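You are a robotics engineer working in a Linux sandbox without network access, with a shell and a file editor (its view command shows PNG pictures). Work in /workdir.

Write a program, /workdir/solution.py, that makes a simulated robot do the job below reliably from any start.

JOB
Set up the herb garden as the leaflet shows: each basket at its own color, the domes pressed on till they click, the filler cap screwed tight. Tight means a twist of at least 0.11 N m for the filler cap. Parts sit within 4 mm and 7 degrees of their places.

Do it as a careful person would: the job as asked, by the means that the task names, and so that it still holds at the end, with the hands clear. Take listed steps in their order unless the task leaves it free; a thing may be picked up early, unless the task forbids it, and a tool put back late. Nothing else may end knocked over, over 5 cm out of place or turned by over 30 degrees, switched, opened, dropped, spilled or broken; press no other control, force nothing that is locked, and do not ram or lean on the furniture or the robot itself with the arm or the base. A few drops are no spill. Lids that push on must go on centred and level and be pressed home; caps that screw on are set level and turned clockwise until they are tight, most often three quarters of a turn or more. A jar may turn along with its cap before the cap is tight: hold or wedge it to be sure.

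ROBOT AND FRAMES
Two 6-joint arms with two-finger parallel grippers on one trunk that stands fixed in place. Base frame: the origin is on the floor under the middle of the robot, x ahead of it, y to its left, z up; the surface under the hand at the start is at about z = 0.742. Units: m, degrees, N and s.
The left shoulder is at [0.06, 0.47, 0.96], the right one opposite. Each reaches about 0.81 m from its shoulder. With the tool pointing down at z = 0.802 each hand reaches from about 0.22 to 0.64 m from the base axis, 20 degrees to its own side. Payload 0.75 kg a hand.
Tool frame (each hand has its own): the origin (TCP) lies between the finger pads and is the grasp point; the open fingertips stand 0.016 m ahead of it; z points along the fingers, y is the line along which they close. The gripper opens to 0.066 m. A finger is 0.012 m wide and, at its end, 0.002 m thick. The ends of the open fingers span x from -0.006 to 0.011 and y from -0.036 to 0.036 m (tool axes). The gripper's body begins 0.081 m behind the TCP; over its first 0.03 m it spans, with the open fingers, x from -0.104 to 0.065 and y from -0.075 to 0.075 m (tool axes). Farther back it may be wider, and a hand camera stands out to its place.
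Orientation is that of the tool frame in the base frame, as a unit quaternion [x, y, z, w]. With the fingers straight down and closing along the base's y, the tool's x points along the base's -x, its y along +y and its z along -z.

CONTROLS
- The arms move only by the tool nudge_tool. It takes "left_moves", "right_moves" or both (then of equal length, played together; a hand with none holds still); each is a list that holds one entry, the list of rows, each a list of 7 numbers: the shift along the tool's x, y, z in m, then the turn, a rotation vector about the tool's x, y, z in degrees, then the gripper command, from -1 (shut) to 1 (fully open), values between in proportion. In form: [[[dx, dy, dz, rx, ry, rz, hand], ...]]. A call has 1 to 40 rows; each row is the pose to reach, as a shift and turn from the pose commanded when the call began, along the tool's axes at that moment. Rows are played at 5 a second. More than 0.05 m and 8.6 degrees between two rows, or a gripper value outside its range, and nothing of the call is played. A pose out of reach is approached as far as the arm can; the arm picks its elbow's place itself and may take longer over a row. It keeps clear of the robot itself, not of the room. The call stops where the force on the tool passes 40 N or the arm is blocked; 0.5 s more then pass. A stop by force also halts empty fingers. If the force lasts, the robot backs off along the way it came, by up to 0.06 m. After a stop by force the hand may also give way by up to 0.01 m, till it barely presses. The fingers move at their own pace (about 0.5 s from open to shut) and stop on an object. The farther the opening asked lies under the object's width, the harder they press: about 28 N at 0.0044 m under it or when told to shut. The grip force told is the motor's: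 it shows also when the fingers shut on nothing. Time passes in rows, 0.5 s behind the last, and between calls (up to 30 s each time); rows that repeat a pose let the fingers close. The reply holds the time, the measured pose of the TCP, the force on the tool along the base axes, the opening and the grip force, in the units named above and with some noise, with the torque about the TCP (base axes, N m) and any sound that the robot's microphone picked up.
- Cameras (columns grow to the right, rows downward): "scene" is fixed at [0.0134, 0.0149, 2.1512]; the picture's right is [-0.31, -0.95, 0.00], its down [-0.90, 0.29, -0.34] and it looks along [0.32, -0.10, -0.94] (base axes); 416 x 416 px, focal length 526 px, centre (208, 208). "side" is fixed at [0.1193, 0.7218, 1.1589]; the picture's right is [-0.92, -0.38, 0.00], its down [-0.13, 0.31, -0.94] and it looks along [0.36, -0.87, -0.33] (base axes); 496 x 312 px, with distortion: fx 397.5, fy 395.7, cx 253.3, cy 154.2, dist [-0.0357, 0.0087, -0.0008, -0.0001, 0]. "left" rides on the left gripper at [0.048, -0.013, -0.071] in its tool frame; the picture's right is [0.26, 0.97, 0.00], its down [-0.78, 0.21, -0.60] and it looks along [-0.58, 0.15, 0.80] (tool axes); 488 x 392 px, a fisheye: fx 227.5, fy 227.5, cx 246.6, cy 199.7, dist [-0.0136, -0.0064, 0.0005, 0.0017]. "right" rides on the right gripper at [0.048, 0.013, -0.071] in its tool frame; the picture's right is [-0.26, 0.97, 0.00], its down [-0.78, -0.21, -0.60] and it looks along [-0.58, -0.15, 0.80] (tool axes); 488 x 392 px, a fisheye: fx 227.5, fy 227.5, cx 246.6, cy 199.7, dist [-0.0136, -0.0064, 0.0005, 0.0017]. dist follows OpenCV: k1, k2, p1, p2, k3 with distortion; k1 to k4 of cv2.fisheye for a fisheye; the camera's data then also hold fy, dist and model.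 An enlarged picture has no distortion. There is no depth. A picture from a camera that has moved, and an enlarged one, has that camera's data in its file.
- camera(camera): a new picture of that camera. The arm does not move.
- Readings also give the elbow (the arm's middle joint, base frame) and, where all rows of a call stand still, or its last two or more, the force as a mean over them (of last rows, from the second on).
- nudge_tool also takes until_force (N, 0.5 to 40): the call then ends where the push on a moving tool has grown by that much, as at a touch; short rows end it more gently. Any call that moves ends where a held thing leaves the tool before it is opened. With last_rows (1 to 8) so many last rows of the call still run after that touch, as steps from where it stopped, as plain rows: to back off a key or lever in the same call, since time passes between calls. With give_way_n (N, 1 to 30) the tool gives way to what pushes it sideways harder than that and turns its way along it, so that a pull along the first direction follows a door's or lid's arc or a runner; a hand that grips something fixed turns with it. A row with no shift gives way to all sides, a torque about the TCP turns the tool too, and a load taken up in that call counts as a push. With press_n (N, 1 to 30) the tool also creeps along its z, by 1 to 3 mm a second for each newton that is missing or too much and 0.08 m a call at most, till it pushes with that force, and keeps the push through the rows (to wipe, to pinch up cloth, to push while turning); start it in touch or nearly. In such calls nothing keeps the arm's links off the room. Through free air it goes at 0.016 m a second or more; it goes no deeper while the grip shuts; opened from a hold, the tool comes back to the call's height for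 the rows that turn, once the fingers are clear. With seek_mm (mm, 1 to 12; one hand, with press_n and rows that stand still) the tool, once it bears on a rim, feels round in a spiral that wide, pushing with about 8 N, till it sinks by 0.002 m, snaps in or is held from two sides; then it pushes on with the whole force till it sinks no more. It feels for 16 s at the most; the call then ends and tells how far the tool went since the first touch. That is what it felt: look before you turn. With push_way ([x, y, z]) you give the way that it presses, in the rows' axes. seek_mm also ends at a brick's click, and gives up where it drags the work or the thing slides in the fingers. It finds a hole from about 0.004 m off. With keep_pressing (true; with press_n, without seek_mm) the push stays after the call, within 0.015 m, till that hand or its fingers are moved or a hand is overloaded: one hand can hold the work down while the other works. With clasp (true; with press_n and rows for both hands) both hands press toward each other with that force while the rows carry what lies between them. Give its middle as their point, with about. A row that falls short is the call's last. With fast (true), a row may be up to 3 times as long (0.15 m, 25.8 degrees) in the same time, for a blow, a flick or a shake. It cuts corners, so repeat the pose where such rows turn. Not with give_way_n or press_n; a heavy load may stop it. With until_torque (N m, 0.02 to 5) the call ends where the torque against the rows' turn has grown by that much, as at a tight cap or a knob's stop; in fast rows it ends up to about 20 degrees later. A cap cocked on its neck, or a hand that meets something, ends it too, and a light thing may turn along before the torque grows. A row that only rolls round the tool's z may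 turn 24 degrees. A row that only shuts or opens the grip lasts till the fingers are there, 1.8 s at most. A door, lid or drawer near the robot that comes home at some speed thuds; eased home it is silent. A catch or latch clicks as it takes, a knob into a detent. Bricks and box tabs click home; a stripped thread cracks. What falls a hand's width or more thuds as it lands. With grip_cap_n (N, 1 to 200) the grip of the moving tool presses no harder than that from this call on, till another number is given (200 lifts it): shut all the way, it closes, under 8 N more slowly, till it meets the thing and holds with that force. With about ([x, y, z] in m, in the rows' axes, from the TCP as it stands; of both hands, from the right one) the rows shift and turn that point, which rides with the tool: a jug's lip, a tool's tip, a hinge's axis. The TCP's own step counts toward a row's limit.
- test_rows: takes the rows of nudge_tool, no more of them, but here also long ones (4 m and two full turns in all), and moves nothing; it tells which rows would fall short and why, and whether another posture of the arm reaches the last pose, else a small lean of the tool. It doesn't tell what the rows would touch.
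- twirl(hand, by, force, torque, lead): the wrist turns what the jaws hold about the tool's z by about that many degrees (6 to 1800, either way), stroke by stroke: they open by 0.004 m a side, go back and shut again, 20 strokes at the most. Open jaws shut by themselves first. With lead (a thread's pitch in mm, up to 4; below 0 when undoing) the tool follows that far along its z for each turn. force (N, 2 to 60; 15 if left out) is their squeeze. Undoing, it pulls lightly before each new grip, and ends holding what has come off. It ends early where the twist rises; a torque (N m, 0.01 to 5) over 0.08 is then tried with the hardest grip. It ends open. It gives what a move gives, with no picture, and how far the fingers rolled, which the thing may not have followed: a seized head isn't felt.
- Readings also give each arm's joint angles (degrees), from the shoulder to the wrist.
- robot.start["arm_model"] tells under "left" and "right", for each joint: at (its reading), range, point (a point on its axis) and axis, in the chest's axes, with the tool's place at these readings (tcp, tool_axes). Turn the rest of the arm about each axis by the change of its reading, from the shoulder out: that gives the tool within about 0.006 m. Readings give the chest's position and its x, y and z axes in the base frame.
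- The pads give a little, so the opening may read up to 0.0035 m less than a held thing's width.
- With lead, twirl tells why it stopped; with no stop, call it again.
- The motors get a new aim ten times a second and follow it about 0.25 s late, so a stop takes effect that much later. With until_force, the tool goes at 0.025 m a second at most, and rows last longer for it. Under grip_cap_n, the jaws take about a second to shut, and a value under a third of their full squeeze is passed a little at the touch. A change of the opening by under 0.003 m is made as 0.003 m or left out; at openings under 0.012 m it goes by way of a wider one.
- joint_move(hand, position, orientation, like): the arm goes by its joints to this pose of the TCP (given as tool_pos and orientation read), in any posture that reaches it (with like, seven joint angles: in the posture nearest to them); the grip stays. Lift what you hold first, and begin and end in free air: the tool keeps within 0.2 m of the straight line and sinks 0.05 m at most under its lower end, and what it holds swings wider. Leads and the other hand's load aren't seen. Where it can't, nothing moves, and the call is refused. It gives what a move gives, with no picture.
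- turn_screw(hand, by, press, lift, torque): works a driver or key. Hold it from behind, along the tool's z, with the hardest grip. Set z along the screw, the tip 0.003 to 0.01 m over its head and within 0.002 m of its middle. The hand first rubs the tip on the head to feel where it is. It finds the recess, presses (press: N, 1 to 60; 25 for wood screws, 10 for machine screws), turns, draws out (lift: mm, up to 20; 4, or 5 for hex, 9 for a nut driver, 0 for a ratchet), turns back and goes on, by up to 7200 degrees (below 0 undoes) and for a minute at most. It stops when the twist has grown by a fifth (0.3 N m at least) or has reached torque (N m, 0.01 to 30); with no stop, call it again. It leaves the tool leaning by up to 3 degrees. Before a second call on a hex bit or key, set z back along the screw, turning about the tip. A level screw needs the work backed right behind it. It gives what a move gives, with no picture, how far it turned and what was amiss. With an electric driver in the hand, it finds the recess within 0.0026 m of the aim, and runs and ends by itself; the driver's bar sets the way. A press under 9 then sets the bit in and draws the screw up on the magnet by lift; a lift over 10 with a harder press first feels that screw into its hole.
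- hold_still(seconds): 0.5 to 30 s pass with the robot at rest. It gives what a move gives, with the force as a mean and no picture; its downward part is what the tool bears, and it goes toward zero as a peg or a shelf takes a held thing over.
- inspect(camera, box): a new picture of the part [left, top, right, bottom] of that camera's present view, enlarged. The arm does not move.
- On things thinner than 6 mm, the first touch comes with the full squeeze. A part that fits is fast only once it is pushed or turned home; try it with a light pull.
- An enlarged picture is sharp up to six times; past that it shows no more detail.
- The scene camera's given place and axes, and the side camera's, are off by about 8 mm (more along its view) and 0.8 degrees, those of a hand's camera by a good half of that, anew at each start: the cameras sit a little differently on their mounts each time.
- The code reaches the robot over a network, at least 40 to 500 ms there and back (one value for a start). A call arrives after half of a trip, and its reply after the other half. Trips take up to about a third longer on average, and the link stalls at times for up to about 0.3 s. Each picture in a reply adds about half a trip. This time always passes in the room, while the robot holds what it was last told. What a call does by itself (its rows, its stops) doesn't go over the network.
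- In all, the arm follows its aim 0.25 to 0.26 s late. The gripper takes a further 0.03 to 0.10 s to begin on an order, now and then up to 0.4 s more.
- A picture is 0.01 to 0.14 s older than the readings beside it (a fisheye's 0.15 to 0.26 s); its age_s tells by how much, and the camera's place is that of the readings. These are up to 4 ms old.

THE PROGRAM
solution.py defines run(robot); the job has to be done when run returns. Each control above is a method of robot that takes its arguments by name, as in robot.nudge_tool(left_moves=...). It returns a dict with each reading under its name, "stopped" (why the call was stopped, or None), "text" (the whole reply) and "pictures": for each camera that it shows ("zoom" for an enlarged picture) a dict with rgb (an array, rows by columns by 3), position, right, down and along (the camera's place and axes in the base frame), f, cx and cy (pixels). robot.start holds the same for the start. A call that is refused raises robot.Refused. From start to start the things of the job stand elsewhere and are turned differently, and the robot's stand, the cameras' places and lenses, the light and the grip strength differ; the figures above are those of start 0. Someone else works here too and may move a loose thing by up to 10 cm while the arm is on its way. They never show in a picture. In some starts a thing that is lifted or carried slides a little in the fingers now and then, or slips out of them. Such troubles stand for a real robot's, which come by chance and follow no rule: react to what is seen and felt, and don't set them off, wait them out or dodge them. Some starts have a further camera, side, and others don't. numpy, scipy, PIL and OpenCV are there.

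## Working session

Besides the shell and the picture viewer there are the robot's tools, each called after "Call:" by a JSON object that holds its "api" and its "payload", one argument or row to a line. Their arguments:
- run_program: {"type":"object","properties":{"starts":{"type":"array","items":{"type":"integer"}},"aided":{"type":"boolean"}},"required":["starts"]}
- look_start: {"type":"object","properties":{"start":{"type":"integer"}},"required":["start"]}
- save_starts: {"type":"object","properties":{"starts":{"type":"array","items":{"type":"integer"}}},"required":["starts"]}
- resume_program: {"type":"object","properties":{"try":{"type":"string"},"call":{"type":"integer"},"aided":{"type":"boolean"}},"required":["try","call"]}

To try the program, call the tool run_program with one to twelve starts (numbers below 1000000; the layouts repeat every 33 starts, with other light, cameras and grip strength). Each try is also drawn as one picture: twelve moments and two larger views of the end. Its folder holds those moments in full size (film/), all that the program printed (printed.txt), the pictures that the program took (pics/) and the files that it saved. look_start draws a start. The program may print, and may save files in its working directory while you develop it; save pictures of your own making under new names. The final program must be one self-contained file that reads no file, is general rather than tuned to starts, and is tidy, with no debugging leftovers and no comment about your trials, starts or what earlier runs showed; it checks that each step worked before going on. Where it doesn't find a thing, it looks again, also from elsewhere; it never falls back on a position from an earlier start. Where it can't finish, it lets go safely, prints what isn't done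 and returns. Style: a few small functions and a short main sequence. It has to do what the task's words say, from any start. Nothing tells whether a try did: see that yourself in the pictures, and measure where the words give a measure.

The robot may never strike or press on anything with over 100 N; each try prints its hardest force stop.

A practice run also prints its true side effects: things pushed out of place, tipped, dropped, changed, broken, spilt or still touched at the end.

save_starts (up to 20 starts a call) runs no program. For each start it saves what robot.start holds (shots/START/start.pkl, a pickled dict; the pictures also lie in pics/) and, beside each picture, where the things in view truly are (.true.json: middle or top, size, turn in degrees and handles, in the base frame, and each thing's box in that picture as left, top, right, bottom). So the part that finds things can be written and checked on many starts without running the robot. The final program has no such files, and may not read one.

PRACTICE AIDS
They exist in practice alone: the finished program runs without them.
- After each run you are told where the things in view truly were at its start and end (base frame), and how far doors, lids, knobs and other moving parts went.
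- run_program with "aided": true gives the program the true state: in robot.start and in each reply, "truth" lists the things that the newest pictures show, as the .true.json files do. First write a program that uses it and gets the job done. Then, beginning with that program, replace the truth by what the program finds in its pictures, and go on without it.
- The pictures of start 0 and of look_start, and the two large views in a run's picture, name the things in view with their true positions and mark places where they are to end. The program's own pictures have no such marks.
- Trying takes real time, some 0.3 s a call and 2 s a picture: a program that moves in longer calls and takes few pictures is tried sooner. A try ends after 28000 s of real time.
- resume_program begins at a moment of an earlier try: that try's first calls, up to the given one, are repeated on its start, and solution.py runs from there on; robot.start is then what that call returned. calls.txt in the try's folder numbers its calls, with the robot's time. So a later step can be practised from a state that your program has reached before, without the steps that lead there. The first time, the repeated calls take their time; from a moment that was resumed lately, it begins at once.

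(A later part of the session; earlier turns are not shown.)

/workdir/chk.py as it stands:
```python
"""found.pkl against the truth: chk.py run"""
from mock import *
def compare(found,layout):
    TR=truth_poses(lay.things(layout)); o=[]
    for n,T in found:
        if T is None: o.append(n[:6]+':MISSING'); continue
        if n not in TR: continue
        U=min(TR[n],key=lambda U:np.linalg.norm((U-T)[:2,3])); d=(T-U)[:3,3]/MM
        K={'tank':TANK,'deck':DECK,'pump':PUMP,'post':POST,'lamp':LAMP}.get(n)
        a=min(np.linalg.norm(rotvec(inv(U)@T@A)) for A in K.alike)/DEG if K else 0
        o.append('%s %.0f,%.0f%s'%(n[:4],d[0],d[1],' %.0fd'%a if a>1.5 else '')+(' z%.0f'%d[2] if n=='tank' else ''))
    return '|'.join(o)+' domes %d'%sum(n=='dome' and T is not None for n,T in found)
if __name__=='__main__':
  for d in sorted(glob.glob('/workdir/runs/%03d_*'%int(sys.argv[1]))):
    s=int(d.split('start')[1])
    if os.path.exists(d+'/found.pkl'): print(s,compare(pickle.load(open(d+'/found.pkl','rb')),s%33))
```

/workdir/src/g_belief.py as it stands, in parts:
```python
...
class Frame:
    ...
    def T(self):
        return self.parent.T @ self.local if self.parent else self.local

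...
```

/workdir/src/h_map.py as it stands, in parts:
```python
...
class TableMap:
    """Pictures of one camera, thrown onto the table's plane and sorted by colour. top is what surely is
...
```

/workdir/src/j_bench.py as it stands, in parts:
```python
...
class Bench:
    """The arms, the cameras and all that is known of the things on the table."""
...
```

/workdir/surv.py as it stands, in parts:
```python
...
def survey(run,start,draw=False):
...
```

```bash
cd /workdir && cat src/j_bench.py src/h_map.py && cat surv.py
```

```text
# ---------------------------------------------------------------- the work place

BASKETS = ('blue', 'green', 'orange', 'purple', 'yellow')


class Bench:
    """The arms, the cameras and all that is known of the things on the table."""

    def __init__(self, robot):
        self.link, self.belief = link, belief = Link(robot), Belief()
        self.table = Frame(belief, None, pose(0.742 * Z), spread((0, 0, 8), (0.1, 0.1, 0)))
        self.scene = Camera(link, 'scene', belief, None, View(robot.start['pictures']['scene'], None).given,
                            spread((6, 6, 12), 0.6))
        self.arms = [Arm(link, name, belief) for name in ('left', 'right')]
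        self.parts, self.top, self.clutter = [], np.zeros(CELLS, np.uint8), np.zeros(CELLS, bool)
        self.leaflet, self.tank = self.add('leaflet', LEAFLET, 'white'), self.add('tank', TANK, 'white')
        self.deck, self.lamp = self.add('deck', DECK, 'dark'), self.add('lamp', LAMP, 'white')
        self.post = self.add('post', POST, 'grey')
        self.baskets = {colour: self.add(colour + ' basket', BASKET, colour) for colour in BASKETS}
        self.cap, self.pump = self.add('filler cap', CAP, 'blue'), self.add('pump', PUMP, 'dark')
        self.sponges = [self.add('sponge', SPONGE, 'brown') for _ in HOLES]
        self.domes = [self.add('dome', DOME, 'clear') for _ in HOLES]
        for arm in self.arms:
            view, fingers = View(robot.start['pictures'][arm.name], arm.camera), finger_shape(round(arm.width / MM))
            self.accept(Fit(view, arm.tool, lambda T: fingers.edges, inv(arm.mount), self.doubt(view, arm.tool)))

    def add(self, name, kind, colour):
        self.parts.append(Part(self.belief, name, kind, colour))
        return self.parts[-1]

    def other(self, arm):
        return self.arms[1 - self.arms.index(arm)]

    def known(self, *but):
        return [part for part in self.parts if part.located and part not in but]

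    def squash(self, part):
        """How a soft part is pressed flat by the fingers that hold it."""
        for arm in self.arms:
            if arm.load is part and part.kind.soft:
                across, share = part.local[1, :3], np.clip(1 - (arm.width + 0.7 * MM) / arm.hold.width, 0, 0.25)
                return pose(turn=np.eye(3) - share * np.outer(across, across))
        return pose()

    def edges(self, view, part, T):
        """The edge points of a part that can be seen when T is its pose in the camera."""
        shape, T = part.kind.shape, T @ self.squash(part)
        eye = np.linalg.inv(T)[:3, 3]
        edges = shape.seen_from(eye)
        edges = edges[view.shows(view.project(apply(T, edges[:, :3])))]
        screens = [(other.kind.shape, inv(other.T) @ view.T @ T, -0.3 * MM) for other in self.known(part)]
        screens += [(shape, pose(), -0.15 * MM), (view.camera.fingers, view.camera.local @ view.aim @ T, 0.8 * MM)]
        screens += [(gripper_shape(round(arm.width / MM)), inv(arm.tool.T) @ view.T @ T, MM)
                    for arm in self.arms if arm.camera is not view.camera]
        for screen, U, margin in screens:
            edges = edges[~screen.hides(apply(U, edges[:, :3]), apply(U, eye), margin)]
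        return turned(self.squash(part), edges)

    def doubt(self, view, frame):
        """Covariance of a frame's pose in the camera."""
        H = frame.slope_in(view.camera)
        return H @ self.belief.cov @ H.T + spread(0.3, 0.2)

    def fit(self, view, part):
        return Fit(view, part, lambda T: self.edges(view, part, T), inv(view.T) @ part.T, self.doubt(view, part))

    def accept(self, fit, least=0.55):
        if fit.share > least:
            step = twist(inv(fit.frame.T) @ fit.view.T @ fit.T)
            trust = np.linalg.inv(np.eye(6) + fit.info @ slack(fit.T, fit.middle))
            self.belief.update(fit.frame.slope_in(fit.view.camera), trust @ fit.info, trust @ (fit.pull + fit.info @ step))
        return fit.share > least

    def observe(self, view, part):
        """Follows a part in a picture. Where its outline fits poorly, it may have slid in the fingers or,
        which takes more to believe, been knocked."""
        fit, sure = self.fit(view, part), 0.6 if part.colour == 'clear' and part.parent is self.table else 0.71
        held = part.parent is view.camera.parent
        if fit.count > 25 and fit.share < (0.96 if held else 0.87):
            other = wide_fit(view, part, lambda T: self.edges(view, part, T), self.doubt(view, part) + part.jolt(), 10)
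            margin = 0.03 + (0 if held else 3 * np.exp(-2 * max(other.merit, -3)))
            if other.count > 25 and other.share > sure and other.merit > fit.merit + margin:
                part.loosen(part.jolt())
                fit = other
        jump = np.linalg.norm(apply(view.T @ fit.T, fit.middle) - apply(part.T, fit.middle))
        return self.accept(fit, min(0.55 + 0.05 * jump / MM, sure)) and fit.count >= 20

    def orient(self, view, parts):
        """Finds a group of parts all at once, where the group's pose in the camera is far from sure."""
        def edges_at(T):
            return np.vstack([turned(U, self.edges(view, part, T @ U)) for part, U in layout])
        layout, cov = [(part, inv(parts[0].T) @ part.T) for part in parts], self.belief.cov.copy()
        found = self.accept(wide_fit(view, parts[0], edges_at, self.doubt(view, parts[0]), 40), 0.6)
        self.belief.cov += 0.03 * (cov - self.belief.cov)
        return found

    def find(self, views, parts):
        """Looks for these parts all over the table, as far as the pictures of one camera show it."""
        def trial(score, T):
            part.attach(self.table, (4, 4, 0.1), (0.1, 0.1, 5), self.table.T @ T)
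            fit = self.fit(max(views, key=lambda view: view.margin(apply(part.T, part.kind.shape.corners()))), part)
            return (fit.share > 0.5) * (score + fit.share - part.surprise()), score, T, fit
        chart, fits = TableMap(views, self.table, self.known()), []
        for part in parts:
            trials = [trial(*candidate) for candidate in chart.candidates(part, self.known(), self.clutter)[:6]]
            worth, score, T, fit = max(trials, key=itemgetter(0), default=(0,) * 4)
            if trials and fit.share < 0.85 and not part.kind.round:
                trials += [trial(score - 0.15, pose(T[:3, 3]) @ U @ pose(turn=T[:3, :3])) for U in turns(18)]
                worth, score, T, fit = max(trials, key=itemgetter(0))
            part.put(None, pose(), spread(0, 0))
            if worth > 0.9:
                part.attach(self.table, 0, 0, fit.view.T @ fit.T)
                fits.append((fit, T))
        for fit, T in fits:
            fit.frame.attach(self.table, (100, 100, 0.1), (0.1, 0.1, 20), self.table.T @ T)
            self.accept(fit, 0)

    def overview(self):
        """Enlarged pictures of the whole table from the scene camera."""
        whole = self.scene.shoot()
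        ground = whole.pixels([(x, y, 0.74) for x in np.linspace(0.25, 0.7, 5) for y in np.linspace(-0.6, 0.45, 10)])
        middles = np.unique(np.clip(np.round(4 * ground / whole.size), 1, 3), axis=0) * whole.size / 4
        return [self.scene.zoom(middle, whole.size[0] / 4) for middle in middles]

    def map_table(self, views):
        """Notes where things show that are not of the kit, and the rest of the table's top."""
        chart = TableMap(views, self.table, self.known())
        self.clutter = chart.seen & ~chart.bare & ~ndimage.binary_dilation(chart.shadows(self.known()), iterations=5)
        self.top = chart.top * ~ndimage.binary_opening(self.clutter, np.ones((9, 9)))

    def room(self, points, things):
        """How far points are from the table, the robot's base plate and these shapes at their poses."""
        gaps = np.minimum(points[..., 2] - self.table.T[2, 3], BASE_PLATE.distance(points) - 0.005)
        low, high = points.reshape(-1, 3).min(0) - 0.03, points.reshape(-1, 3).max(0) + 0.03
        for shape, T in things:
            corners = apply(T, shape.corners())
            if (corners.max(0) > low).all() and (corners.min(0) < high).all():
                gaps = np.minimum(gaps, shape.distance(apply(inv(T), points)))
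        return gaps

    def things(self, *but):
        return [(part.kind.shape, part.T) for part in self.known(*but) if part.parent not in but]

    def hand_room(self, tools, width, things):
        """Room around the gripper at these poses; more is asked for the farther from the fingertips."""
        dots = gripper_dots(width)
        return (self.room(spread_out(tools, dots), things) - 0.04 * (TIP[2] - dots[:, 2])).min(-1)


def slack(T, middle):
    """What a single picture cannot tell of a part whose pose in the camera is T, about the middle of what it shows."""
    sight = apply(T, middle)
    far, A = np.linalg.norm(sight), carry(pose(middle, T[:3, :3].T @ rot(cross(Z, unit(sight)))))
    return A @ spread((0.1 + 0.4 * far, 0.1 + 0.4 * far, 2 * far + 6 * far ** 2), (1.2 * far, 1.2 * far, 0.2 * far)) @ A.T


def turned(T, edges):
    return np.column_stack([apply(T, edges[:, :3]), edges[:, 3:6] @ T[:3, :3].T, edges[:, 6:9] @ T[:3, :3].T, edges[:, 9]])


def spread_out(poses, points):
    return points @ poses[..., :3, :3].swapaxes(-1, -2) + poses[..., None, :3, 3]


# ---------------------------------------------------------------- finding things by colour

# Red and blue against green, and brightness, as logarithms against the table's colour: means, then spreads.
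COLOURS = {'table': (0, 0, -0.05, 0.025, 0.022, 0.35), 'white': (0.09, 0.085, 0.1, 0.028, 0.028, 0.35),
           'grey': (0.075, 0.12, -0.15, 0.045, 0.045, 0.28), 'clear': (-0.018, 0.068, 0.1, 0.025, 0.024, 0.25),
           'dark': (-0.04, 0.16, -1.2, 0.11, 0.1, 0.35), 'brown': (0.41, -0.3, -1.2, 0.12, 0.2, 0.4),
           'green': (-1.2, -0.65, -0.6, 0.4, 0.22, 0.5), 'yellow': (0.28, -1.4, -0.2, 0.08, 0.4, 0.5),
           'blue': (-1.0, 0.45, -0.5, 0.35, 0.15, 0.5), 'purple': (0.87, 1.15, -1.5, 0.3, 0.35, 0.7),
           'orange': (0.76, -1.15, -0.6, 0.14, 0.35, 0.5), 'shade': (-0.07, -0.03, -0.8, 0.08, 0.06, 0.25)}
CELL, CORNER, CELLS = 2 * MM, np.array([0.1, -0.85]), np.array([500, 800])
BASE_PLATE = Shape(box(-200, 180, -620, 620, 773, 835))


def colours_of(rgb, table):
    """For each colour's name, the pixels that may have that colour."""
    light = np.log(rgb + 8) - np.log(table + 8)
    values = np.stack([light[..., 0] - light[..., 1], light[..., 2] - light[..., 1], light[..., 1]], -1)
    costs = np.array([(((values - c[:3]) / c[3:]) ** 2).sum(-1) for c in np.float32(list(COLOURS.values()))])
    return {name: (cost < costs.min(0) + 3) & (cost <= costs[0]) & (cost < 14) for name, cost in zip(COLOURS, costs)}


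def covers(region, points):
    cells = np.clip(np.int32((points[..., :2] - CORNER) / CELL), 0, CELLS - 1)
    return region[cells[..., 0], cells[..., 1]] > 0


def hull(region):
    """The convex outline round the large pieces of a region, filled."""
    region = cv2.morphologyEx(np.uint8(region), cv2.MORPH_OPEN, np.ones((7, 7)))
    pieces = cv2.findContours(region, cv2.RETR_EXTERNAL, cv2.CHAIN_APPROX_SIMPLE)[0]
    pieces = [piece for piece in pieces if cv2.contourArea(piece) >= 0.15 * max(map(cv2.contourArea, pieces))]
    return cv2.fillConvexPoly(0 * region, cv2.convexHull(np.vstack(pieces)), 1) if pieces else region


class TableMap:
    """Pictures of one camera, thrown onto the table's plane and sorted by colour. top is what surely is
    the table's top; ground takes in its shaded borders too."""

    def __init__(self, views, table, parts):
        self.table, self.eye, camera = table, apply(inv(table.T), views[0].T[:3, 3]), views[0].camera
        flat = CORNER + CELL * np.indices(CELLS).transpose(1, 2, 0)
        points = apply(table.T, np.dstack([flat, 0 * flat[..., 0]]))
        rgb, self.seen = np.zeros(points.shape, np.float32), np.zeros(CELLS, bool)
        for view in views:
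            pixels = view.pixels(points)
            shown = view.shows(pixels, 1)
            rgb[shown], self.seen = view.sample(pixels)[shown], self.seen | shown
        if camera.parent:
            local = apply(inv(camera.parent.T), points[self.seen])
            self.seen[self.seen] = ~camera.fingers.hides(local, camera.local[:3, 3], 1.5 * MM)
        self.seen &= ~self.shadow(BASE_PLATE, inv(table.T))
        rgb = cv2.GaussianBlur(rgb, (0, 0), 0.8)
        middle = self.seen & (np.abs(flat - (0.47, 0)) < (0.2, 0.45)).all(2) & ~self.shadows(parts)
        top = middle & (rgb[..., 1] >= np.percentile(rgb[middle, 1], 30))
        for _ in range(2):
            self.colours = colours_of(rgb, np.median(rgb[top] / rgb[top, 1:2], 0) * np.median(rgb[top, 1]))
            top = self.colours['table'] & middle
        self.bare = self.seen & (self.colours['table'] | self.colours['shade'])
        self.top = hull(self.seen & self.colours['table'])
        self.ground = hull(self.top | self.bare & cv2.dilate(self.top, np.ones((51, 51))))

    def cells(self, points):
        """Where points above the table appear in the map."""
        scale = self.eye[2] / np.maximum(self.eye[2] - points[..., 2:], 0.02)
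        return (self.eye[:2] + scale * (points[..., :2] - self.eye[:2]) - CORNER) / CELL

    def shadow(self, shape, T, low=(0, 0), size=CELLS):
        mask = np.zeros(size, np.uint8)
        for solid in shape.solids:
            corners = (self.cells(apply(T, solid.corners)) - low)[:, ::-1]
            cv2.fillConvexPoly(mask, cv2.convexHull(np.int32(8 * corners)), 1, shift=3)
        return mask > 0

    def shadows(self, parts):
        return np.any([self.shadow(part.kind.shape, inv(self.table.T) @ part.T) for part in parts], 0)

    def match(self, shape, T, marks, reach):
        """How well the part's shadow fits the marks near the pose T, and the pose where it fits best."""
        cells = self.cells(apply(T, shape.corners()))
        low, size = np.int32(cells.min(0)) - 4, np.int32(np.ptp(cells, axis=0)) + 10
        inside = np.float32(self.shadow(shape, T, low, size))
        ring = cv2.dilate(inside, np.ones((7, 7))) - inside
        window = cv2.warpAffine(marks, np.float32([[1, 0, reach - low[1]], [0, 1, reach - low[0]]]),
                                tuple(size[::-1] + 2 * reach))
        scores = (cv2.matchTemplate(window, inside / inside.sum(), cv2.TM_CCORR)
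                  - cv2.matchTemplate(np.maximum(window, 0), ring / ring.sum(), cv2.TM_CCORR))
        step = np.array(np.unravel_index(scores.argmax(), scores.shape)) - reach
        return scores.max(), pose(np.r_[step * CELL, 0]) @ T

    def candidates(self, part, others, clutter):
        """Scores and poses on the table at which the part may be, the best first. Once lost, it may have toppled,
        but it is none of the clutter that lay there before."""
        lost = part.lost_at is not None
        free = (self.seen & ~(clutter & lost) & ~self.shadows(others)) * cv2.dilate(self.ground, np.ones((15, 15)))
        free, own = cv2.erode(free, np.ones((3, 3))), self.colours[part.colour]
        marks = np.float32(free * np.select([own, self.bare], [1, -0.2 if part.colour == 'clear' else -0.7], -0.2))
        blobs = cv2.morphologyEx(free * own, cv2.MORPH_CLOSE, np.ones((3, 3)))
        _, _, stats, middles = cv2.connectedComponentsWithStats(cv2.morphologyEx(blobs, cv2.MORPH_OPEN, np.ones((3, 3))))
        shape, rests, found = part.kind.shape, part.kind.rests[:None if lost else 1], []
        area = self.shadow(shape, pose((0.45, 0, 0)) @ rests[0]).sum()
        for stat, middle in zip(stats[1:], middles[1:]):
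            if 0.25 * area < stat[4] < 10 * area:
                reach = int(max(stat[2:4]) / 3 + 4)
                for rest in rests:
                    upright = part.kind.round and abs(rest[2, 2]) > 0.9
                    tries = [self.match(shape, self.centred(shape, T @ rest, middle[::-1]), marks, reach)
                             for T in turns(1 if upright else 48)]
                    for i, (score, T) in enumerate(tries):
                        if score >= max(0.15, tries[i - 1][0], tries[(i + 1) % len(tries)][0]):
                            found.append(self.match(shape, T, marks, reach))
        found = [(score, T) for score, T in found if covers(self.ground, apply(T, part.kind.middle))]
        return sorted(found, key=lambda pair: -pair[0])

    def centred(self, shape, T, cell):
        for _ in range(4):
            cells = self.cells(apply(T, shape.corners()))
            T = pose(np.r_[0.9 * CELL * (cell - (cells.max(0) + cells.min(0)) / 2), 0]) @ T
        return T
"""surv.py run start : replays the survey, draws the colour map"""
import sys,os
from chk import *
import mock,logs
def survey(run,start,draw=False):
    L=logs.load(run,start)
    class Replay:
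        class Refused(Exception): pass
        def __init__(s): s.start=L[0][2]; s.i=0
        def __getattr__(s,name):
            def call(**kw):
                for j in range(s.i+1,len(L)):
                    if L[j][0]==name and L[j][1].get('camera')==kw.get('camera'): s.i=j; return L[j][2]
                raise EOFError
            return call
    b=Bench(Replay()); charts=[]; init=TableMap.__init__
    def g(s,views,*t): init(s,views,*t); charts.append((s,views))
    TableMap.__init__=g; b.find(b.overview(),b.parts); TableMap.__init__=init
    c,views=charts[-1]
    if draw:
        flat=CORNER+CELL*np.indices(CELLS).transpose(1,2,0); P=apply(b.table.T,np.dstack([flat,0*flat[...,0]])); rgb=np.zeros(P.shape,np.uint8)
        for v in views: px=v.pixels(P); s=v.shows(px,1); rgb[s]=v.sample(px)[s]
        pal=dict(table=(0,90,0),shade=(0,50,0),white=(255,255,255),grey=(150,150,150),clear=(120,255,255),dark=(60,60,90),brown=(140,70,20),green=(0,255,0),yellow=(255,255,0),blue=(0,0,255),purple=(160,0,255),orange=(255,130,0))
        m=np.zeros_like(rgb)
        for k,v in pal.items(): m[c.colours[k]&c.seen]=v
        for p in b.known():
            cv2.drawContours(rgb,cv2.findContours(np.uint8(c.shadow(p.kind.shape,inv(b.table.T)@p.T)),cv2.RETR_EXTERNAL,cv2.CHAIN_APPROX_SIMPLE)[0],-1,(255,0,0),1)
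        cv2.imwrite('/workdir/v/a.png',np.vstack([rgb[:420][::-1,::-1],m[:420][::-1,::-1]])[...,::-1])
    return b,c,views
if __name__=='__main__':
    for s in sys.argv[2:]:
        b,c,v=survey(sys.argv[1],s,True); print(s,compare([(p.name,p.T if p.parent else None) for p in b.parts],int(s)%33))
```

```bash
cd /workdir && cat src/d_fit.py src/g_belief.py src/l_look.py src/y_main.py
```

```text
# ---------------------------------------------------------------- fitting outlines

def twist(T):
    return np.r_[T[:3, 3], rotvec(T)]


def moved(T, step):
    """The pose T after a small shift and turn along its own axes."""
    return T @ pose(step[:3], step[3:])


def carry(T):
    """Takes a small shift and turn in T's axes into those of the frame that T is given in."""
    A = np.zeros((6, 6))
    A[:3, :3] = A[3:, 3:] = T[:3, :3]
    A[:3, 3:] = np.cross(T[:3, 3], T[:3, :3].T).T
    return A


def spread(mm, degrees):
    """Covariance of a pose from its standard deviations."""
    return np.diag(np.r_[np.broadcast_to(mm, 3) * MM, np.broadcast_to(degrees, 3) * DEG] ** 2)


def slopes(view, points, normals, T):
    """How far each edge point moves along its normal, in pixels, for each small change of T."""
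    local = apply(T, points)
    shifts = view.project(local[:, None] + 1e-5 * T[:3, :3].T) - view.project(local)[:, None]
    linear = (shifts * normals[:, None]).sum(2) / 1e-5
    return np.hstack([linear, np.cross(points, linear)])


def search(view, edges, T, cov):
    """The pose within the spread cov around T at which most edge points lie on a colour step."""
    edges = edges[::len(edges) // 150 + 1]
    pixels, normals = view.outline(edges, T)
    root = np.linalg.cholesky(cov + 1e-14 * np.eye(6))
    J = slopes(view, edges[:, :3], normals, T) @ root
    reach = int(np.clip(3.5 * np.linalg.norm(J, axis=1).max() + 3, 4, 70))
    offsets, strengths = view.steps(pixels, normals, edges[:, 9], reach)
    marks = np.sqrt(np.clip((strengths - 0.5) / 4, 0, 1)).astype(np.float32)
    _, sizes, axes = np.linalg.svd(J / np.sqrt(len(J)), full_matrices=False)
    rows, rng = np.arange(len(edges)), np.random.default_rng(0)
    best, width, count = np.zeros((1, 6)), np.inf, 3000
    for blur in np.maximum(sizes[0] / np.array([5, 8, 14, 25, 50]), 0.7):
        soft = np.minimum(cv2.GaussianBlur(marks, (0, 1), 2 * blur) * 5 * blur, 1)
        soft = soft - 0.5 * np.minimum(cv2.GaussianBlur(marks, (0, 1), 8 * blur) * 5 * blur, 1)
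        noise = rng.standard_normal((count, len(sizes))) * np.minimum(width / (sizes + 1e-9), 1.2 if count > 1500 else 0.4)
        tries = np.vstack([best, best[rng.integers(len(best), size=count)] + noise @ axes])
        columns = np.clip((2 * tries @ J.T + marks.shape[1] / 2).astype(int), 0, marks.shape[1] - 1)
        scores = soft[rows, columns].mean(1) - 0.004 * (tries ** 2).sum(1)
        best, width, count = tries[np.argsort(-scores)[:30]], blur, 1000
    return moved(T, root @ best[0])


def stretches(pixels, normals):
    """How much of the outline each edge point stands for; edges that fall together count once."""
    gaps = pixels - pixels[:, None]
    in_line = (np.abs((gaps * normals[:, None]).sum(2)) < 1.5) & (np.abs(normals @ normals.T) > 0.9)
    return 1 / (in_line * np.exp(-(gaps ** 2).sum(2) / 128)).sum(1)


class Fit:
    """Pose T of a part in a camera, found from a guess with the spread cov.

    share is the part of its outline that was found, and merit ranks fits of one part in one picture. info is the
    inverse covariance that the picture alone gives, pull the step from T to the picture's own best pose, times info.
    """

    def __init__(self, view, frame, edges_at, guess, cov):
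        self.view, self.frame, self.T = view, frame, guess
        self.share, self.merit, self.count, self.middle = 0.0, -np.inf, 0, np.zeros(3)
        edges = edges_at(guess)
        if len(edges) < 8:
            return
        T, prior = search(view, edges, guess, cov), np.linalg.inv(cov + 1e-14 * np.eye(6))
        for reach in (3, 2, 1.2):
            edges = edges_at(T)
            if len(edges) < 8:
                return
            pixels, normals = view.outline(edges, T)
            J = slopes(view, edges[:, :3], normals, T)
            grain = np.hypot(0.45, 0.2 * MM * np.linalg.norm(J[:, :3], axis=1))
            offsets, strengths = view.steps(pixels, normals, edges[:, 9], 3 * reach * grain.max())
            rows, step = np.arange(len(edges)), np.zeros(6)
            for _ in range(3):
                gaps = (offsets - (J @ step)[:, None]) / grain[:, None]
                pick = (np.minimum(strengths, 7) * np.exp(-0.25 * (gaps / reach) ** 2)).argmax(1)
                gap, clear = gaps[rows, pick], np.clip(strengths[rows, pick] - 0.5, 0, 1)
                weights = clear / (1 + (gap / reach) ** 2) ** 2 / grain ** 2 * min(0.5, 40 / len(edges))
                info, pull = J.T @ (J * weights[:, None]), J.T @ (weights * offsets[rows, pick])
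                step = np.linalg.solve(info + prior, pull + prior @ twist(inv(T) @ guess))
            T = moved(T, step)
        self.T, self.info, self.pull, self.count = T, info, pull - info @ step, len(edges)
        self.pixels, self.middle, self.found = pixels, edges[:, :3].mean(0), clear * (np.abs(gap) < 2)
        lengths = stretches(pixels, normals) * np.where(np.abs(edges[:, 9]) > 1, self.found + 0.01, 1)
        hits = np.sqrt(np.clip((strengths[rows, pick] - 0.5) / 4, 1e-6, 1)) * np.exp(-(gap / 1.7) ** 2)
        self.share, self.merit = self.found @ lengths / lengths.sum(), np.log(hits @ lengths / np.sqrt(lengths.sum()) + 1e-9)


def wide_fit(view, frame, edges_at, cov, tries):
    """The best fit from several starts within a spread that is too wide for one; a far one has less merit."""
    def worth(fit):
        off = twist(inv(guess) @ fit.T)
        return fit.merit - 0.05 * np.sqrt(off @ np.linalg.solve(cov, off))
    guess = inv(view.T) @ frame.T
    edges = edges_at(guess)
    fits = [Fit(view, frame, lambda T: edges[::len(edges) // 300 + 1], moved(guess, step * (k > 0)), cov)
            for k, step in enumerate(np.random.default_rng(0).multivariate_normal(np.zeros(6), cov * tries / 40, tries))]
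    fit = Fit(view, frame, edges_at, max(fits, key=worth).T, cov / 16)
    fit.merit = worth(fit)
    return fit


# ---------------------------------------------------------------- where things are

class Belief:
    """Kalman filter over the poses of the parts, the cameras' mounts and the arms' errors."""

    def __init__(self):
        self.frames, self.cov = [], np.zeros((0, 0))

    def enter(self, frame):
        self.frames.append(frame)
        self.cov = np.pad(self.cov, (0, 6))
        return slice(len(self.cov) - 6, len(self.cov))

    def update(self, H, info, pull):
        gain = self.cov @ H.T @ np.linalg.inv(np.eye(len(H)) + info @ H @ self.cov @ H.T)
        self.cov -= gain @ info @ H @ self.cov
        self.cov = (self.cov + self.cov.T) / 2
        step = gain @ pull
        for frame in self.frames:
            frame.shift(step[frame.slot])


class Frame:
    """An uncertain pose within a parent frame."""

    def __init__(self, belief, parent, local, cov):
        self.belief, self.slot = belief, belief.enter(self)
        self.put(parent, local, cov)

    def put(self, parent, local, cov, keep=0.0):
        """Sets the pose anew, keeping only a share of what was known of it."""
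        self.parent, self.local = parent, local
        self.belief.cov[self.slot] *= keep
        self.belief.cov[:, self.slot] *= keep
        self.loosen((1 - keep ** 2) * cov)

    def loosen(self, cov):
        self.belief.cov[self.slot, self.slot] += cov

    def shift(self, step):
        self.local = moved(self.local, step)

    @property
    def T(self):
        return self.parent.T @ self.local if self.parent else self.local

    def motion(self):
        return carry(self.T)

    def slope(self):
        """How the frame moves in the base frame with each unknown of the filter."""
        H = self.parent.slope() if self.parent else np.zeros((6, len(self.belief.cov)))
        H[:, self.slot] = self.motion()
        return H

    def slope_in(self, other):
        """The same as seen from another frame, along this frame's own axes."""
        return carry(inv(self.T)) @ (self.slope() - other.slope())


class Joints(Frame):
    """The tool's pose from the shoulder. Its unknowns are the joints' zero errors, which leave the TCP
    in place at the home posture."""

    HOME = joints_for(pose((0.13, 0, -0.17), Y * np.pi))

    def __init__(self, belief, shoulder):
        super().__init__(belief, shoulder, pose(), np.diag(np.radians([0.9, 0.4, 0.4, 2.4, 2.4, 3.2]) ** 2))
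        self.read, self.zero = self.HOME, np.zeros(6)
        self.shift(0)

    def shift(self, step):
        self.zero = self.zero + step
        self.origin = pose((chain(self.HOME) - chain(self.HOME + self.zero))[6, :3, 3])
        self.local = self.origin @ chain(self.read + self.zero)[6]

    def motion(self):
        J = jacobian(chain(self.read + self.zero))
        J[:3] -= jacobian(chain(self.HOME + self.zero))[:3]
        return carry(pose(self.T[:3, 3])) @ J


def level(T, mm, degrees):
    """A spread given along the base's axes, in the axes of the pose T."""
    A = carry(pose(turn=T[:3, :3].T))
    return A @ spread(mm, degrees) @ A.T


class Part(Frame):
    """A thing of the kit. It has no parent while it is not known where it is. tried lists the grips used on it,
    missed the poses at which it was sought in vain."""

    def __init__(self, belief, name, kind, colour):
        self.name, self.kind, self.colour = name, kind, colour
        self.tried, self.missed, self.lost_at = [], [], None
        super().__init__(belief, None, pose(), spread(0, 0))

    @property
    def located(self):
        return self.parent.located if isinstance(self.parent, Part) else self.parent is not None

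    @property
    def middle(self):
        return apply(self.T, self.kind.middle)

    def loosen(self, cov):
        free = np.r_[np.ones(5), not self.kind.round]
        super().loosen(cov * free * free[:, None])

    def attach(self, parent, mm, degrees, T=None):
        T = self.T if T is None else T
        self.put(parent, inv(parent.T) @ T, level(T, mm, degrees))

    def lose(self):
        self.lost_at = self.middle if self.located else self.lost_at
        self.put(None, pose(), spread(0, 0))

    def surprise(self):
        """How much speaks against the part being found at its present pose."""
        again = sum(np.linalg.norm((T - self.T)[:3, 3]) < 0.015 and T[2, :3] @ self.T[2, :3] > 0.9 for T in self.missed)
        toppled = self.T[2, :3] @ self.kind.rests[0][2, :3] < 0.9
        far = 0 if self.lost_at is None else min(0.1 + np.linalg.norm(self.middle - self.lost_at), 0.4)
        return far + 0.1 * toppled + 0.2 * min(again, 2)

    def jolt(self):
        """How the part may move unnoticed: by sliding on the table, in the fingers or in its seat."""
        if not self.parent.parent:
            return level(self.T, (5, 5, 0.2), (0.2, 0.2, 4))
        if isinstance(self.parent, Part):
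            return spread((1.5, 1.5, 3), 3)
        A = carry(inv(self.local) @ pose(TIP))
        return A @ spread((3, 0.5, 4), (4, 12, 4)) @ A.T + level(self.T, (0, 0, 3.5), 0)

    def slide(self, mm, degrees):
        """Allows for the part having slid on what it stands on."""
        self.loosen(level(self.T, (mm, mm, 0), (0, 0, degrees)))


class Trouble(Exception):
    """A step did not go as planned."""


class Link:
    """Calls the robot's controls and counts the clicks that it hears."""

    def __init__(self, robot):
        self.robot, self.start, self.clicks = robot, robot.start, 0

    def call(self, control, **arguments):
        try:
            reply = getattr(self.robot, control)(**arguments)
        except self.robot.Refused as refusal:
            raise Trouble(refusal) from refusal
        self.clicks += any(sound in reply['text'] for sound in ('click', 'snap'))
        return reply


class Camera(Frame):
    def __init__(self, link, name, belief, parent, local, cov):
        super().__init__(belief, parent, local, cov)
        self.link, self.name, self.fingers = link, name, Shape()

    def shoot(self):
        self.whole = View(self.link.call('camera', camera=self.name)['pictures'][self.name], self)
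        return self.whole

    def zoom(self, middle, half):
        """An enlarged picture of a square of the last whole one."""
        size = self.whole.size
        half = np.clip(half, size[0] / 12, size.min() / 2)
        middle = np.clip(middle, half, size - half)
        reply = self.link.call('inspect', camera=self.name, box=np.r_[middle - half, middle + half].astype(int).tolist())
        return View(reply['pictures']['zoom'], self, self.whole)


# ---------------------------------------------------------------- looking around

def views(bench, arm, spots):
    """Pictures with a target before the fingers, from those spots that the arm can get to. A spot is the target,
    the heading from the way out from the shoulder, the tool's tilt and its distance."""
    if not any(other.load for other in bench.arms):
        call_up(bench, arm)
    for target, heading, tilt, distance in spots:
        out = target - arm.foot[:3, 3]
        T = pose(target, Z * (np.arctan2(out[1], out[0]) + arm.side * heading * DEG)) @ pose(turn=Y * (180 - tilt) * DEG)
        T = arm.lifted(T @ pose(distance * np.array([0.2, 0, -1])), 0, 0.56)
        if within_limits(arm.aim(T), 3 * DEG) and bench.hand_room(T, OPEN, bench.things()) > 0.02:
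            arm.opening = OPEN
            travel(bench, arm, T)
            yield arm.shoot()


def calibrate(bench, arm):
    """Learns the arm's errors from views of the parts in several postures."""
    parts, oriented = bench.known(bench.leaflet), False
    if not parts:
        raise Trouble('the scene camera does not show the parts')
    far = parts[0].T[:3, 3]
    near = np.array([0.38, 0.3 * arm.side, far[2]])
    for view in views(bench, arm, ((far, 0, 0, 0.24), (near, 0, 0, 0.2), (near, 70, -15, 0.16), (far, 50, 20, 0.2),
                                   (far, -30, 25, 0.18))):
        oriented = oriented or bench.orient(view, parts)
        for part in bench.known():
            if oriented and np.linalg.norm((part.T - view.T)[:3, 3]) < 0.42:
                bench.observe(view, part)
    if not oriented:
        raise Trouble(f'the {arm.name} camera does not show the parts')


def sweep(bench, parts):
    """Looks over the table with the hands' cameras till all of these parts are found."""
    places = ((0.3, 0.58), (0.55, 0.55), (0.6, 0.25), (0.45, 0.05), (0.24, 0.15), (0.26, 0.35))
    pictures = (view for posture in ((0, -10, 0.24), (60, -25, 0.16)) for arm in bench.arms[::-1] for view in views(
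        bench, arm, [(np.array([x, y * arm.side, bench.table.T[2, 3]]), *posture) for x, y in places]))
    while (missing := [part for part in parts if not part.located]) and (view := next(pictures, None)):
        bench.find([view], missing)
    for part in missing:
        part.lost_at = None
    if missing:
        raise Trouble('no camera shows the ' + ' or the '.join(part.name for part in missing))


def look_around(bench):
    for arm in bench.arms:
        arm.reset()
        arm.rise(max(1.03 - arm.tool.T[2, 3], 0.01))
    call_up(bench, None)
    overview = bench.overview()
    bench.find(overview, bench.parts)
    for arm in bench.arms:
        calibrate(bench, arm)
    bench.find(overview, [part for part in bench.parts if not part.located])
    sweep(bench, [part for part in bench.parts if part is not bench.leaflet])
    bench.map_table(overview)


def seen_in(bench, view, parts):
    return [part for part in dict.fromkeys(parts) if bench.observe(view, part)]


def look(bench, arm, *parts):
    """Takes a picture with the hand's camera; returns those of the parts that it finds there."""
    return seen_in(bench, arm.shoot(), parts)


def look_on(bench, arm, target, radius):
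    """Sets the free hand to watch a place from the side."""
    for view in islice(views(bench, arm, [(target, heading, 60, 0.32) for heading in (-45, -25, 0)]), 1):
        arm.gaze = view.around(target, radius)


def garden(bench):
    """The tank and all that is built on it."""
    parts = [bench.tank]
    for holder in parts:
        parts += [part for part in bench.parts if part.parent is holder]
    return parts


def from_above(bench, part, radius):
    """An enlarged picture of what lies around the part, with both arms out of the way."""
    call_up(bench, None)
    return bench.scene.zoom(*bench.scene.shoot().around(part.middle, radius))


def find_garden(bench):
    """Makes sure of where the garden stands; it may have been pushed."""
    view, parts = from_above(bench, bench.tank, 0.3), garden(bench)
    if not seen_in(bench, view, [part for part in parts if part in (bench.tank, bench.deck)]):
        bench.tank.slide(50, 15)
        if not bench.orient(view, parts):
            raise Trouble('the tank does not show')


def shows(bench, part):
    """Looks at a part of the garden from several sides and tells whether it is there."""
    arm = min(bench.arms, key=lambda arm: np.linalg.norm(part.middle - arm.foot[:3, 3]))
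    seen = [part in seen_in(bench, view, garden(bench))
            for view in views(bench, arm, [(part.middle, heading, 35, 0.09) for heading in (-35, 0, 35)])]
    return 2 * sum(seen) > len(seen)


def label_colours(bench):
    """The colours of the deck's labels, hole by hole."""
    def hue(logs):
        return unit(logs - logs.mean(-1, keepdims=True))
    view = from_above(bench, bench.deck, 0.2)
    bench.observe(view, bench.deck)
    spots = np.array([[(x + u, v, DECK_TOP) for u in range(-18, 19, 2) for v in range(-49, -39)] for x, _ in HOLES])
    labels = hue(np.log(view.sample(view.pixels(apply(bench.deck.T, spots * MM))).mean(1) + 8))
    baskets = hue(np.array([(COLOURS[name][0], 0, COLOURS[name][1]) for name in bench.baskets]))
    return [list(bench.baskets)[k] for k in linear_sum_assignment(labels @ baskets.T, maximize=True)[1]]


# ---------------------------------------------------------------- the job

def left_to_right(parts):
    return sorted(parts, key=lambda part: -part.T[1, 3])


def steps(bench):
    """Each part with its seat, in the leaflet's order."""
    yield bench.pump, Seat(bench.tank, (*CRADLE, FLOOR))
    on_tank = bench.deck, Seat(bench.tank, (0, 0, RIM - LIP))
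    yield on_tank
    yield bench.cap, Seat(bench.deck, (*NECK, NECK_TOP - 3), fasten=screw)
    yield on_tank  # the screwing may have shifted it
    for colour, hole in zip(label_colours(bench), HOLES):
        yield bench.baskets[colour], Seat(bench.deck, (*hole, DECK_TOP - FLANGE))
    baskets = left_to_right(bench.baskets.values())
    for sponge, basket in zip(left_to_right(bench.sponges), baskets):
        yield sponge, Seat(basket, (0, 0, 3), above=9)
    for dome, basket in zip(left_to_right(bench.domes), baskets):
        yield dome, Seat(basket, (0, 0, 39), above=2, fasten=press)
    yield bench.post, Seat(bench.tank, (*SOCKET, SOCKET_FLOOR + 80), within=5)
    yield bench.lamp, Seat(bench.post, (0, -LAMP_SOCKET[1], 80 - LAMP.depth / MM), within=8)


def install(bench, part, seat):
    if not seat.holds(part):
        move(bench, part, seat)
    if not seat.holds(part):
        return False
    if seat.fasten:
        seat.fasten(bench, part, seat)
    elif not seat.above:
        seat.settle(part)
    return True


def attempt(work, bench, part, *seat):
    """Repeats a piece of work till it is done. After a trouble it frees the hands and finds the part again."""
    bench.link.clicks, troubled = 0, False
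    for _ in range(9):
        try:
            if troubled:
                free_hands(bench)
                find_again(bench, part, *seat)
                troubled = False
            if work(bench, part, *seat):
                return
        except Trouble as trouble:
            print(f'{part.name}: {trouble}')
            troubled = True
    raise Trouble(f'the {part.name} could not be fitted')


def withdraw(bench):
    for _ in range(3):
        try:
            free_hands(bench)
            return call_up(bench, None)
        except Trouble as trouble:
            print(f'withdrawing: {trouble}')


def run(robot):
    bench = Bench(robot)
    done = {bench.leaflet, bench.tank}
    try:
        look_around(bench)
        for part in bench.known(*done, bench.pump, bench.deck):
            if hemmed_in(bench, part):
                attempt(fetch, bench, part)
        for part, seat in steps(bench):
            done.discard(part)
            attempt(install, bench, part, seat)
            done.add(part)
    except Trouble as trouble:
        print(f'Stopped, as {trouble}. Not done:', ', '.join(part.name for part in bench.parts if part not in done))
    withdraw(bench)
```

```bash
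cd /workdir && python3 surv.py 21 58 2>&1 | tail -5; cp v/a.png v/s58.png; python3 surv.py 21 60 2>&1 | tail -5; cp v/a.png v/s60.png; grep -n "LEAFLET" src/*.py
```

```text
58 tank 0,0 z-9|deck 1,0|lamp 0,-1|post -0,-0|blue 0,-1|gree 1,-0|oran 0,-0|purp 0,-0|yell 1,0|fill 0,0|pump 269,59 35d|spon 0,-0|spon -0,0|spon 1,0|spon -0,0|spon 0,-1|dome:MISSING|dome:MISSING domes 3
60 tank -6,7 z7|deck -7,10|lamp -7,5|post -7,5|blue -8,5|gree -8,6|oran -8,7|purp -8,7|yell -2,712|fill -8,6|pump -5,7|spon -7,7|spon -7,6|spon -6,6|spon -6,9|spon -7,6|dome:MISSING|dome:MISSING domes 3
src/e_parts.py:186:LEAFLET, TANK = Kind(leaflet_shape(), turns(1)), Kind(tank_shape(), turns(1))
src/j_bench.py:18:        self.leaflet, self.tank = self.add('leaflet', LEAFLET, 'white'), self.add('tank', TANK, 'white')
```

View /workdir/v/s58.png

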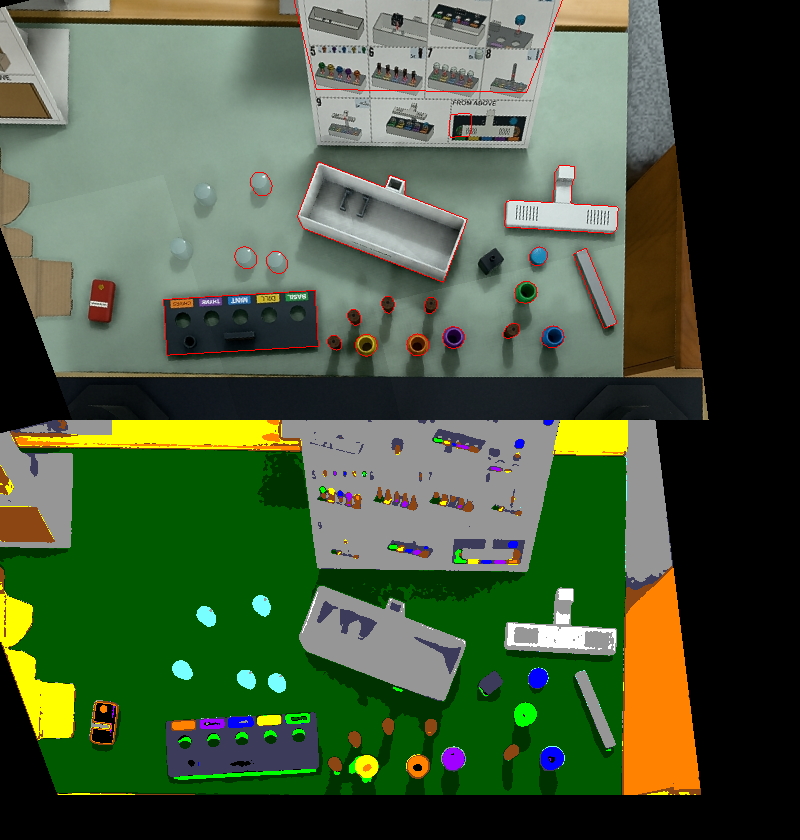

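View /workdir/v/s60.png

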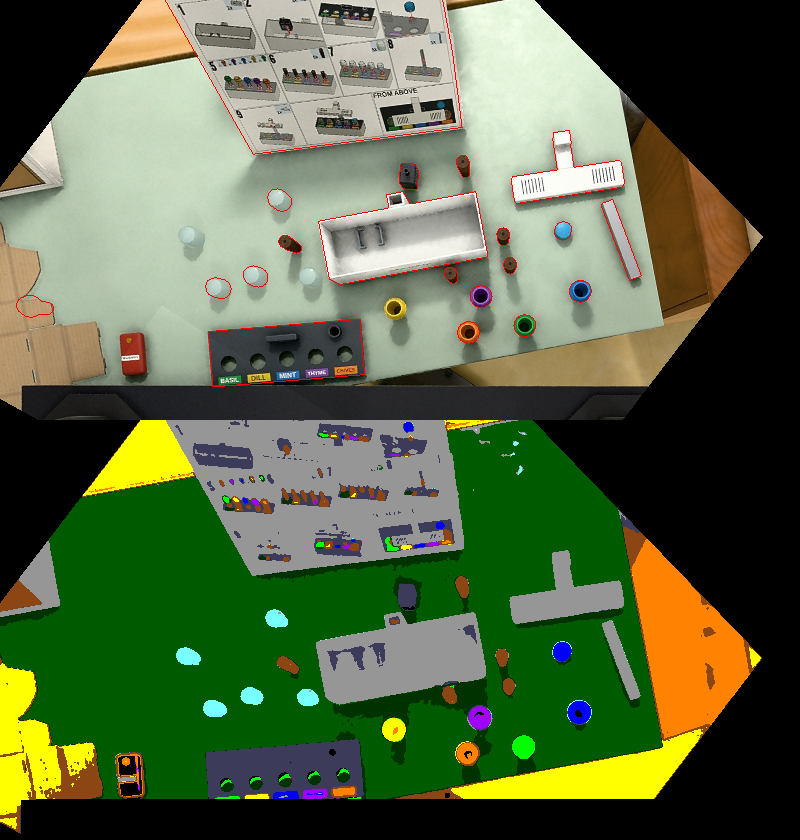

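```bash
cd /workdir && cat > t.py <<'E'
import sys
from surv import *
import chk
F0=Bench.fit
def fit(s,view,part):
    f=F0(s,view,part)
    if part.name in names: print(part.name, np.round(part.T[:2,3]*1000), 'share %.2f count %d'%(f.share,f.count), np.round((view.T@f.T)[:3,3]*1000))
    return f
Bench.fit=fit
C=TableMap.candidates
def cand(s,part,*a):
    r=C(s,part,*a)
    if part.name in names: print(part.name,'cands',[(round(float(x),2),np.round(T[:2,3]*1000)) for x,T in r[:8]])
    return r
TableMap.candidates=cand
names=('leaflet','pump','dome'); survey(21,58)
print(); names=('leaflet','yellow basket','dome'); survey(21,60)
E
python3 t.py 2>&1 | cut -c1-250 | head -150; cat chk.py | head -40
```

```text
leaflet cands [(0.56, array([849., -96.])), (0.52, array([637., -96.])), (0.24, array([831., 139.])), (0.23, array([550., -65.])), (0.21, array([ 829., -350.])), (0.19, array([850., -18.])), (0.17, array([678., 110.])), (0.14, array([ 743., -313.]))]
leaflet [849. -96.] share 0.92 count 29 [880. -97. 781.]
leaflet [637. -96.] share 0.95 count 77 [640. -87. 738.]
leaflet [831. 139.] share 1.00 count 19 [842. 139. 752.]
leaflet [550. -65.] share 0.46 count 39 [532. -60. 729.]
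leaflet [ 829. -350.] share 0.58 count 81 [ 825. -340.  717.]
leaflet [850. -18.] share 0.33 count 15 [850. -15. 743.]
pump cands [(0.71, array([ 406., -229.])), (0.71, array([ 406., -229.])), (0.51, array([ 408., -231.])), (0.51, array([ 408., -231.])), (0.25, array([ 669., -176.])), (0.25, array([ 669., -176.])), (0.25, array([ 683., -194.])), (0.25, array([ 683., 
pump [ 406. -229.] share 0.00 count 0 [ 406. -229.  742.]
pump [ 406. -229.] share 0.00 count 0 [ 406. -229.  742.]
pump [ 408. -231.] share 0.00 count 0 [ 408. -231.  742.]
pump [ 408. -231.] share 0.00 count 0 [ 408. -231.  742.]
pump [ 669. -176.] share 0.73 count 92 [ 672. -168.  745.]
pump [ 669. -176.] share 0.65 count 92 [ 675. -167.  738.]
pump [ 669. -176.] share 0.73 count 92 [ 672. -168.  745.]
pump [ 669. -176.] share 0.58 count 83 [ 647. -173.  734.]
pump [ 669. -176.] share 0.55 count 84 [ 690. -182.  764.]
pump [ 669. -176.] share 0.81 count 78 [ 648. -166.  723.]
pump [ 669. -176.] share 0.55 count 96 [ 660. -199.  740.]
pump [ 669. -176.] share 0.42 count 94 [ 671. -163.  731.]
pump [ 669. -176.] share 0.55 count 86 [ 662. -165.  729.]
pump [ 669. -176.] share 0.58 count 50 [ 631. -165.  710.]
pump [ 669. -176.] share 0.67 count 92 [ 656. -170.  726.]
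pump [ 669. -176.] share 0.65 count 92 [ 675. -167.  738.]
pump [ 669. -176.] share 0.63 count 92 [ 657. -176.  729.]
pump [ 669. -176.] share 0.53 count 84 [ 693. -182.  759.]
pump [ 669. -176.] share 0.81 count 78 [ 648. -166.  723.]
pump [ 669. -176.] share 0.57 count 96 [ 660. -199.  739.]
pump [ 669. -176.] share 0.42 count 94 [ 671. -163.  731.]
pump [ 669. -176.] share 0.56 count 86 [ 663. -166.  734.]
pump [ 669. -176.] share 0.68 count 69 [ 643. -167.  719.]
pump [ 669. -176.] share 0.74 count 92 [ 656. -169.  727.]
dome cands [(0.66, array([433., 378.])), (0.64, array([415., 251.])), (0.64, array([408., 190.])), (0.63, array([561., 221.])), (0.62, array([540., 330.]))]
dome [433. 378.] share 0.00 count 0 [433. 378. 742.]
dome [415. 251.] share 0.94 count 90 [416. 252. 741.]
dome [408. 190.] share 0.85 count 103 [409. 192. 733.]
dome [561. 221.] share 0.91 count 103 [561. 221. 742.]
dome [540. 330.] share 0.00 count 0 [540. 330. 742.]
dome cands [(0.66, array([433., 378.])), (0.64, array([408., 190.])), (0.63, array([561., 221.])), (0.62, array([540., 330.]))]
dome [433. 378.] share 0.00 count 0 [433. 378. 742.]
dome [408. 190.] share 0.85 count 103 [409. 192. 733.]
dome [561. 221.] share 0.91 count 103 [561. 221. 742.]
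dome [540. 330.] share 0.00 count 0 [540. 330. 742.]
dome cands [(0.66, array([433., 378.])), (0.64, array([408., 190.])), (0.62, array([540., 330.]))]
dome [433. 378.] share 0.00 count 0 [433. 378. 742.]
dome [408. 190.] share 0.85 count 103 [409. 192. 733.]
dome [540. 330.] share 0.00 count 0 [540. 330. 742.]
dome cands [(0.66, array([433., 378.])), (0.62, array([540., 330.]))]
dome [433. 378.] share 0.00 count 0 [433. 378. 742.]
dome [540. 330.] share 0.00 count 0 [540. 330. 742.]
dome cands [(0.66, array([433., 378.])), (0.62, array([540., 330.]))]
dome [433. 378.] share 0.00 count 0 [433. 378. 742.]
dome [540. 330.] share 0.00 count 0 [540. 330. 742.]

leaflet cands [(0.51, array([639.,  26.])), (0.4, array([874.,  56.])), (0.34, array([836.,  80.])), (0.25, array([534., -41.])), (0.25, array([869.,  -3.])), (0.21, array([870., -22.])), (0.2, array([761., 320.])), (0.18, array([ 890., -153.]))]
leaflet [639.  26.] share 0.95 count 100 [662.  39. 737.]
leaflet [874.  56.] share 0.90 count 50 [895.  77. 779.]
leaflet [836.  80.] share 0.81 count 50 [827.  70. 732.]
leaflet [534. -41.] share 0.64 count 51 [525. -59. 735.]
leaflet [869.  -3.] share 0.51 count 71 [893. -20. 754.]
leaflet [870. -22.] share 0.50 count 70 [883. -28. 757.]
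yellow basket cands [(0.85, array([315., -47.])), (0.48, array([413., 689.])), (0.46, array([828., 376.])), (0.45, array([267., 565.])), (0.45, array([315., 654.]))]
yellow basket [315. -47.] share 0.00 count 0 [315. -47. 742.]
yellow basket [413. 689.] share 0.38 count 119 [423. 691. 748.]
yellow basket [828. 376.] share 0.44 count 48 [833. 352. 725.]
yellow basket [267. 565.] share 0.38 count 118 [269. 566. 742.]
yellow basket [315. 654.] share 0.51 count 119 [320. 658. 745.]
dome cands [(0.7, array([357., 311.])), (0.69, array([461., 363.])), (0.69, array([382., 238.])), (0.69, array([379., 127.])), (0.66, array([534., 189.]))]
dome [357. 311.] share 0.81 count 19 [359. 310. 743.]
dome [461. 363.] share 0.00 count 0 [461. 363. 742.]
dome [382. 238.] share 0.90 count 19 [383. 237. 740.]
dome [379. 127.] share 0.00 count 0 [379. 127. 742.]
dome [534. 189.] share 0.86 count 102 [537. 193. 732.]
dome cands [(0.7, array([357., 311.])), (0.69, array([461., 363.])), (0.69, array([379., 127.])), (0.66, array([534., 189.]))]
dome [357. 311.] share 0.81 count 19 [359. 310. 743.]
dome [461. 363.] share 0.00 count 0 [461. 363. 742.]
dome [379. 127.] share 0.00 count 0 [379. 127. 742.]
dome [534. 189.] share 0.86 count 102 [537. 193. 732.]
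dome cands [(0.7, array([357., 311.])), (0.69, array([461., 363.])), (0.69, array([379., 127.]))]
dome [357. 311.] share 0.81 count 19 [359. 310. 743.]
dome [461. 363.] share 0.00 count 0 [461. 363. 742.]
dome [379. 127.] share 0.00 count 0 [379. 127. 742.]
dome cands [(0.69, array([461., 363.])), (0.69, array([379., 127.]))]
dome [461. 363.] share 0.00 count 0 [461. 363. 742.]
dome [379. 127.] share 0.00 count 0 [379. 127. 742.]
dome cands [(0.69, array([461., 363.])), (0.69, array([379., 127.]))]
dome [461. 363.] share 0.00 count 0 [461. 363. 742.]
dome [379. 127.] share 0.00 count 0 [379. 127. 742.]
"""found.pkl against the truth: chk.py run"""
from mock import *
def compare(found,layout):
    TR=truth_poses(lay.things(layout)); o=[]
    for n,T in found:
        if T is None: o.append(n[:6]+':MISSING'); continue
        if n not in TR: continue
        U=min(TR[n],key=lambda U:np.linalg.norm((U-T)[:2,3])); d=(T-U)[:3,3]/MM
        K={'tank':TANK,'deck':DECK,'pump':PUMP,'post':POST,'lamp':LAMP}.get(n)
        a=min(np.linalg.norm(rotvec(inv(U)@T@A)) for A in K.alike)/DEG if K else 0
        o.append('%s %.0f,%.0f%s'%(n[:4],d[0],d[1],' %.0fd'%a if a>1.5 else '')+(' z%.0f'%d[2] if n=='tank' else ''))
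    return '|'.join(o)+' domes %d'%sum(n=='dome' and T is not None for n,T in found)
if __name__=='__main__':
  for d in sorted(glob.glob('/workdir/runs/%03d_*'%int(sys.argv[1]))):
    s=int(d.split('start')[1])
    if os.path.exists(d+'/found.pkl'): print(s,compare(pickle.load(open(d+'/found.pkl','rb')),s%33))
```

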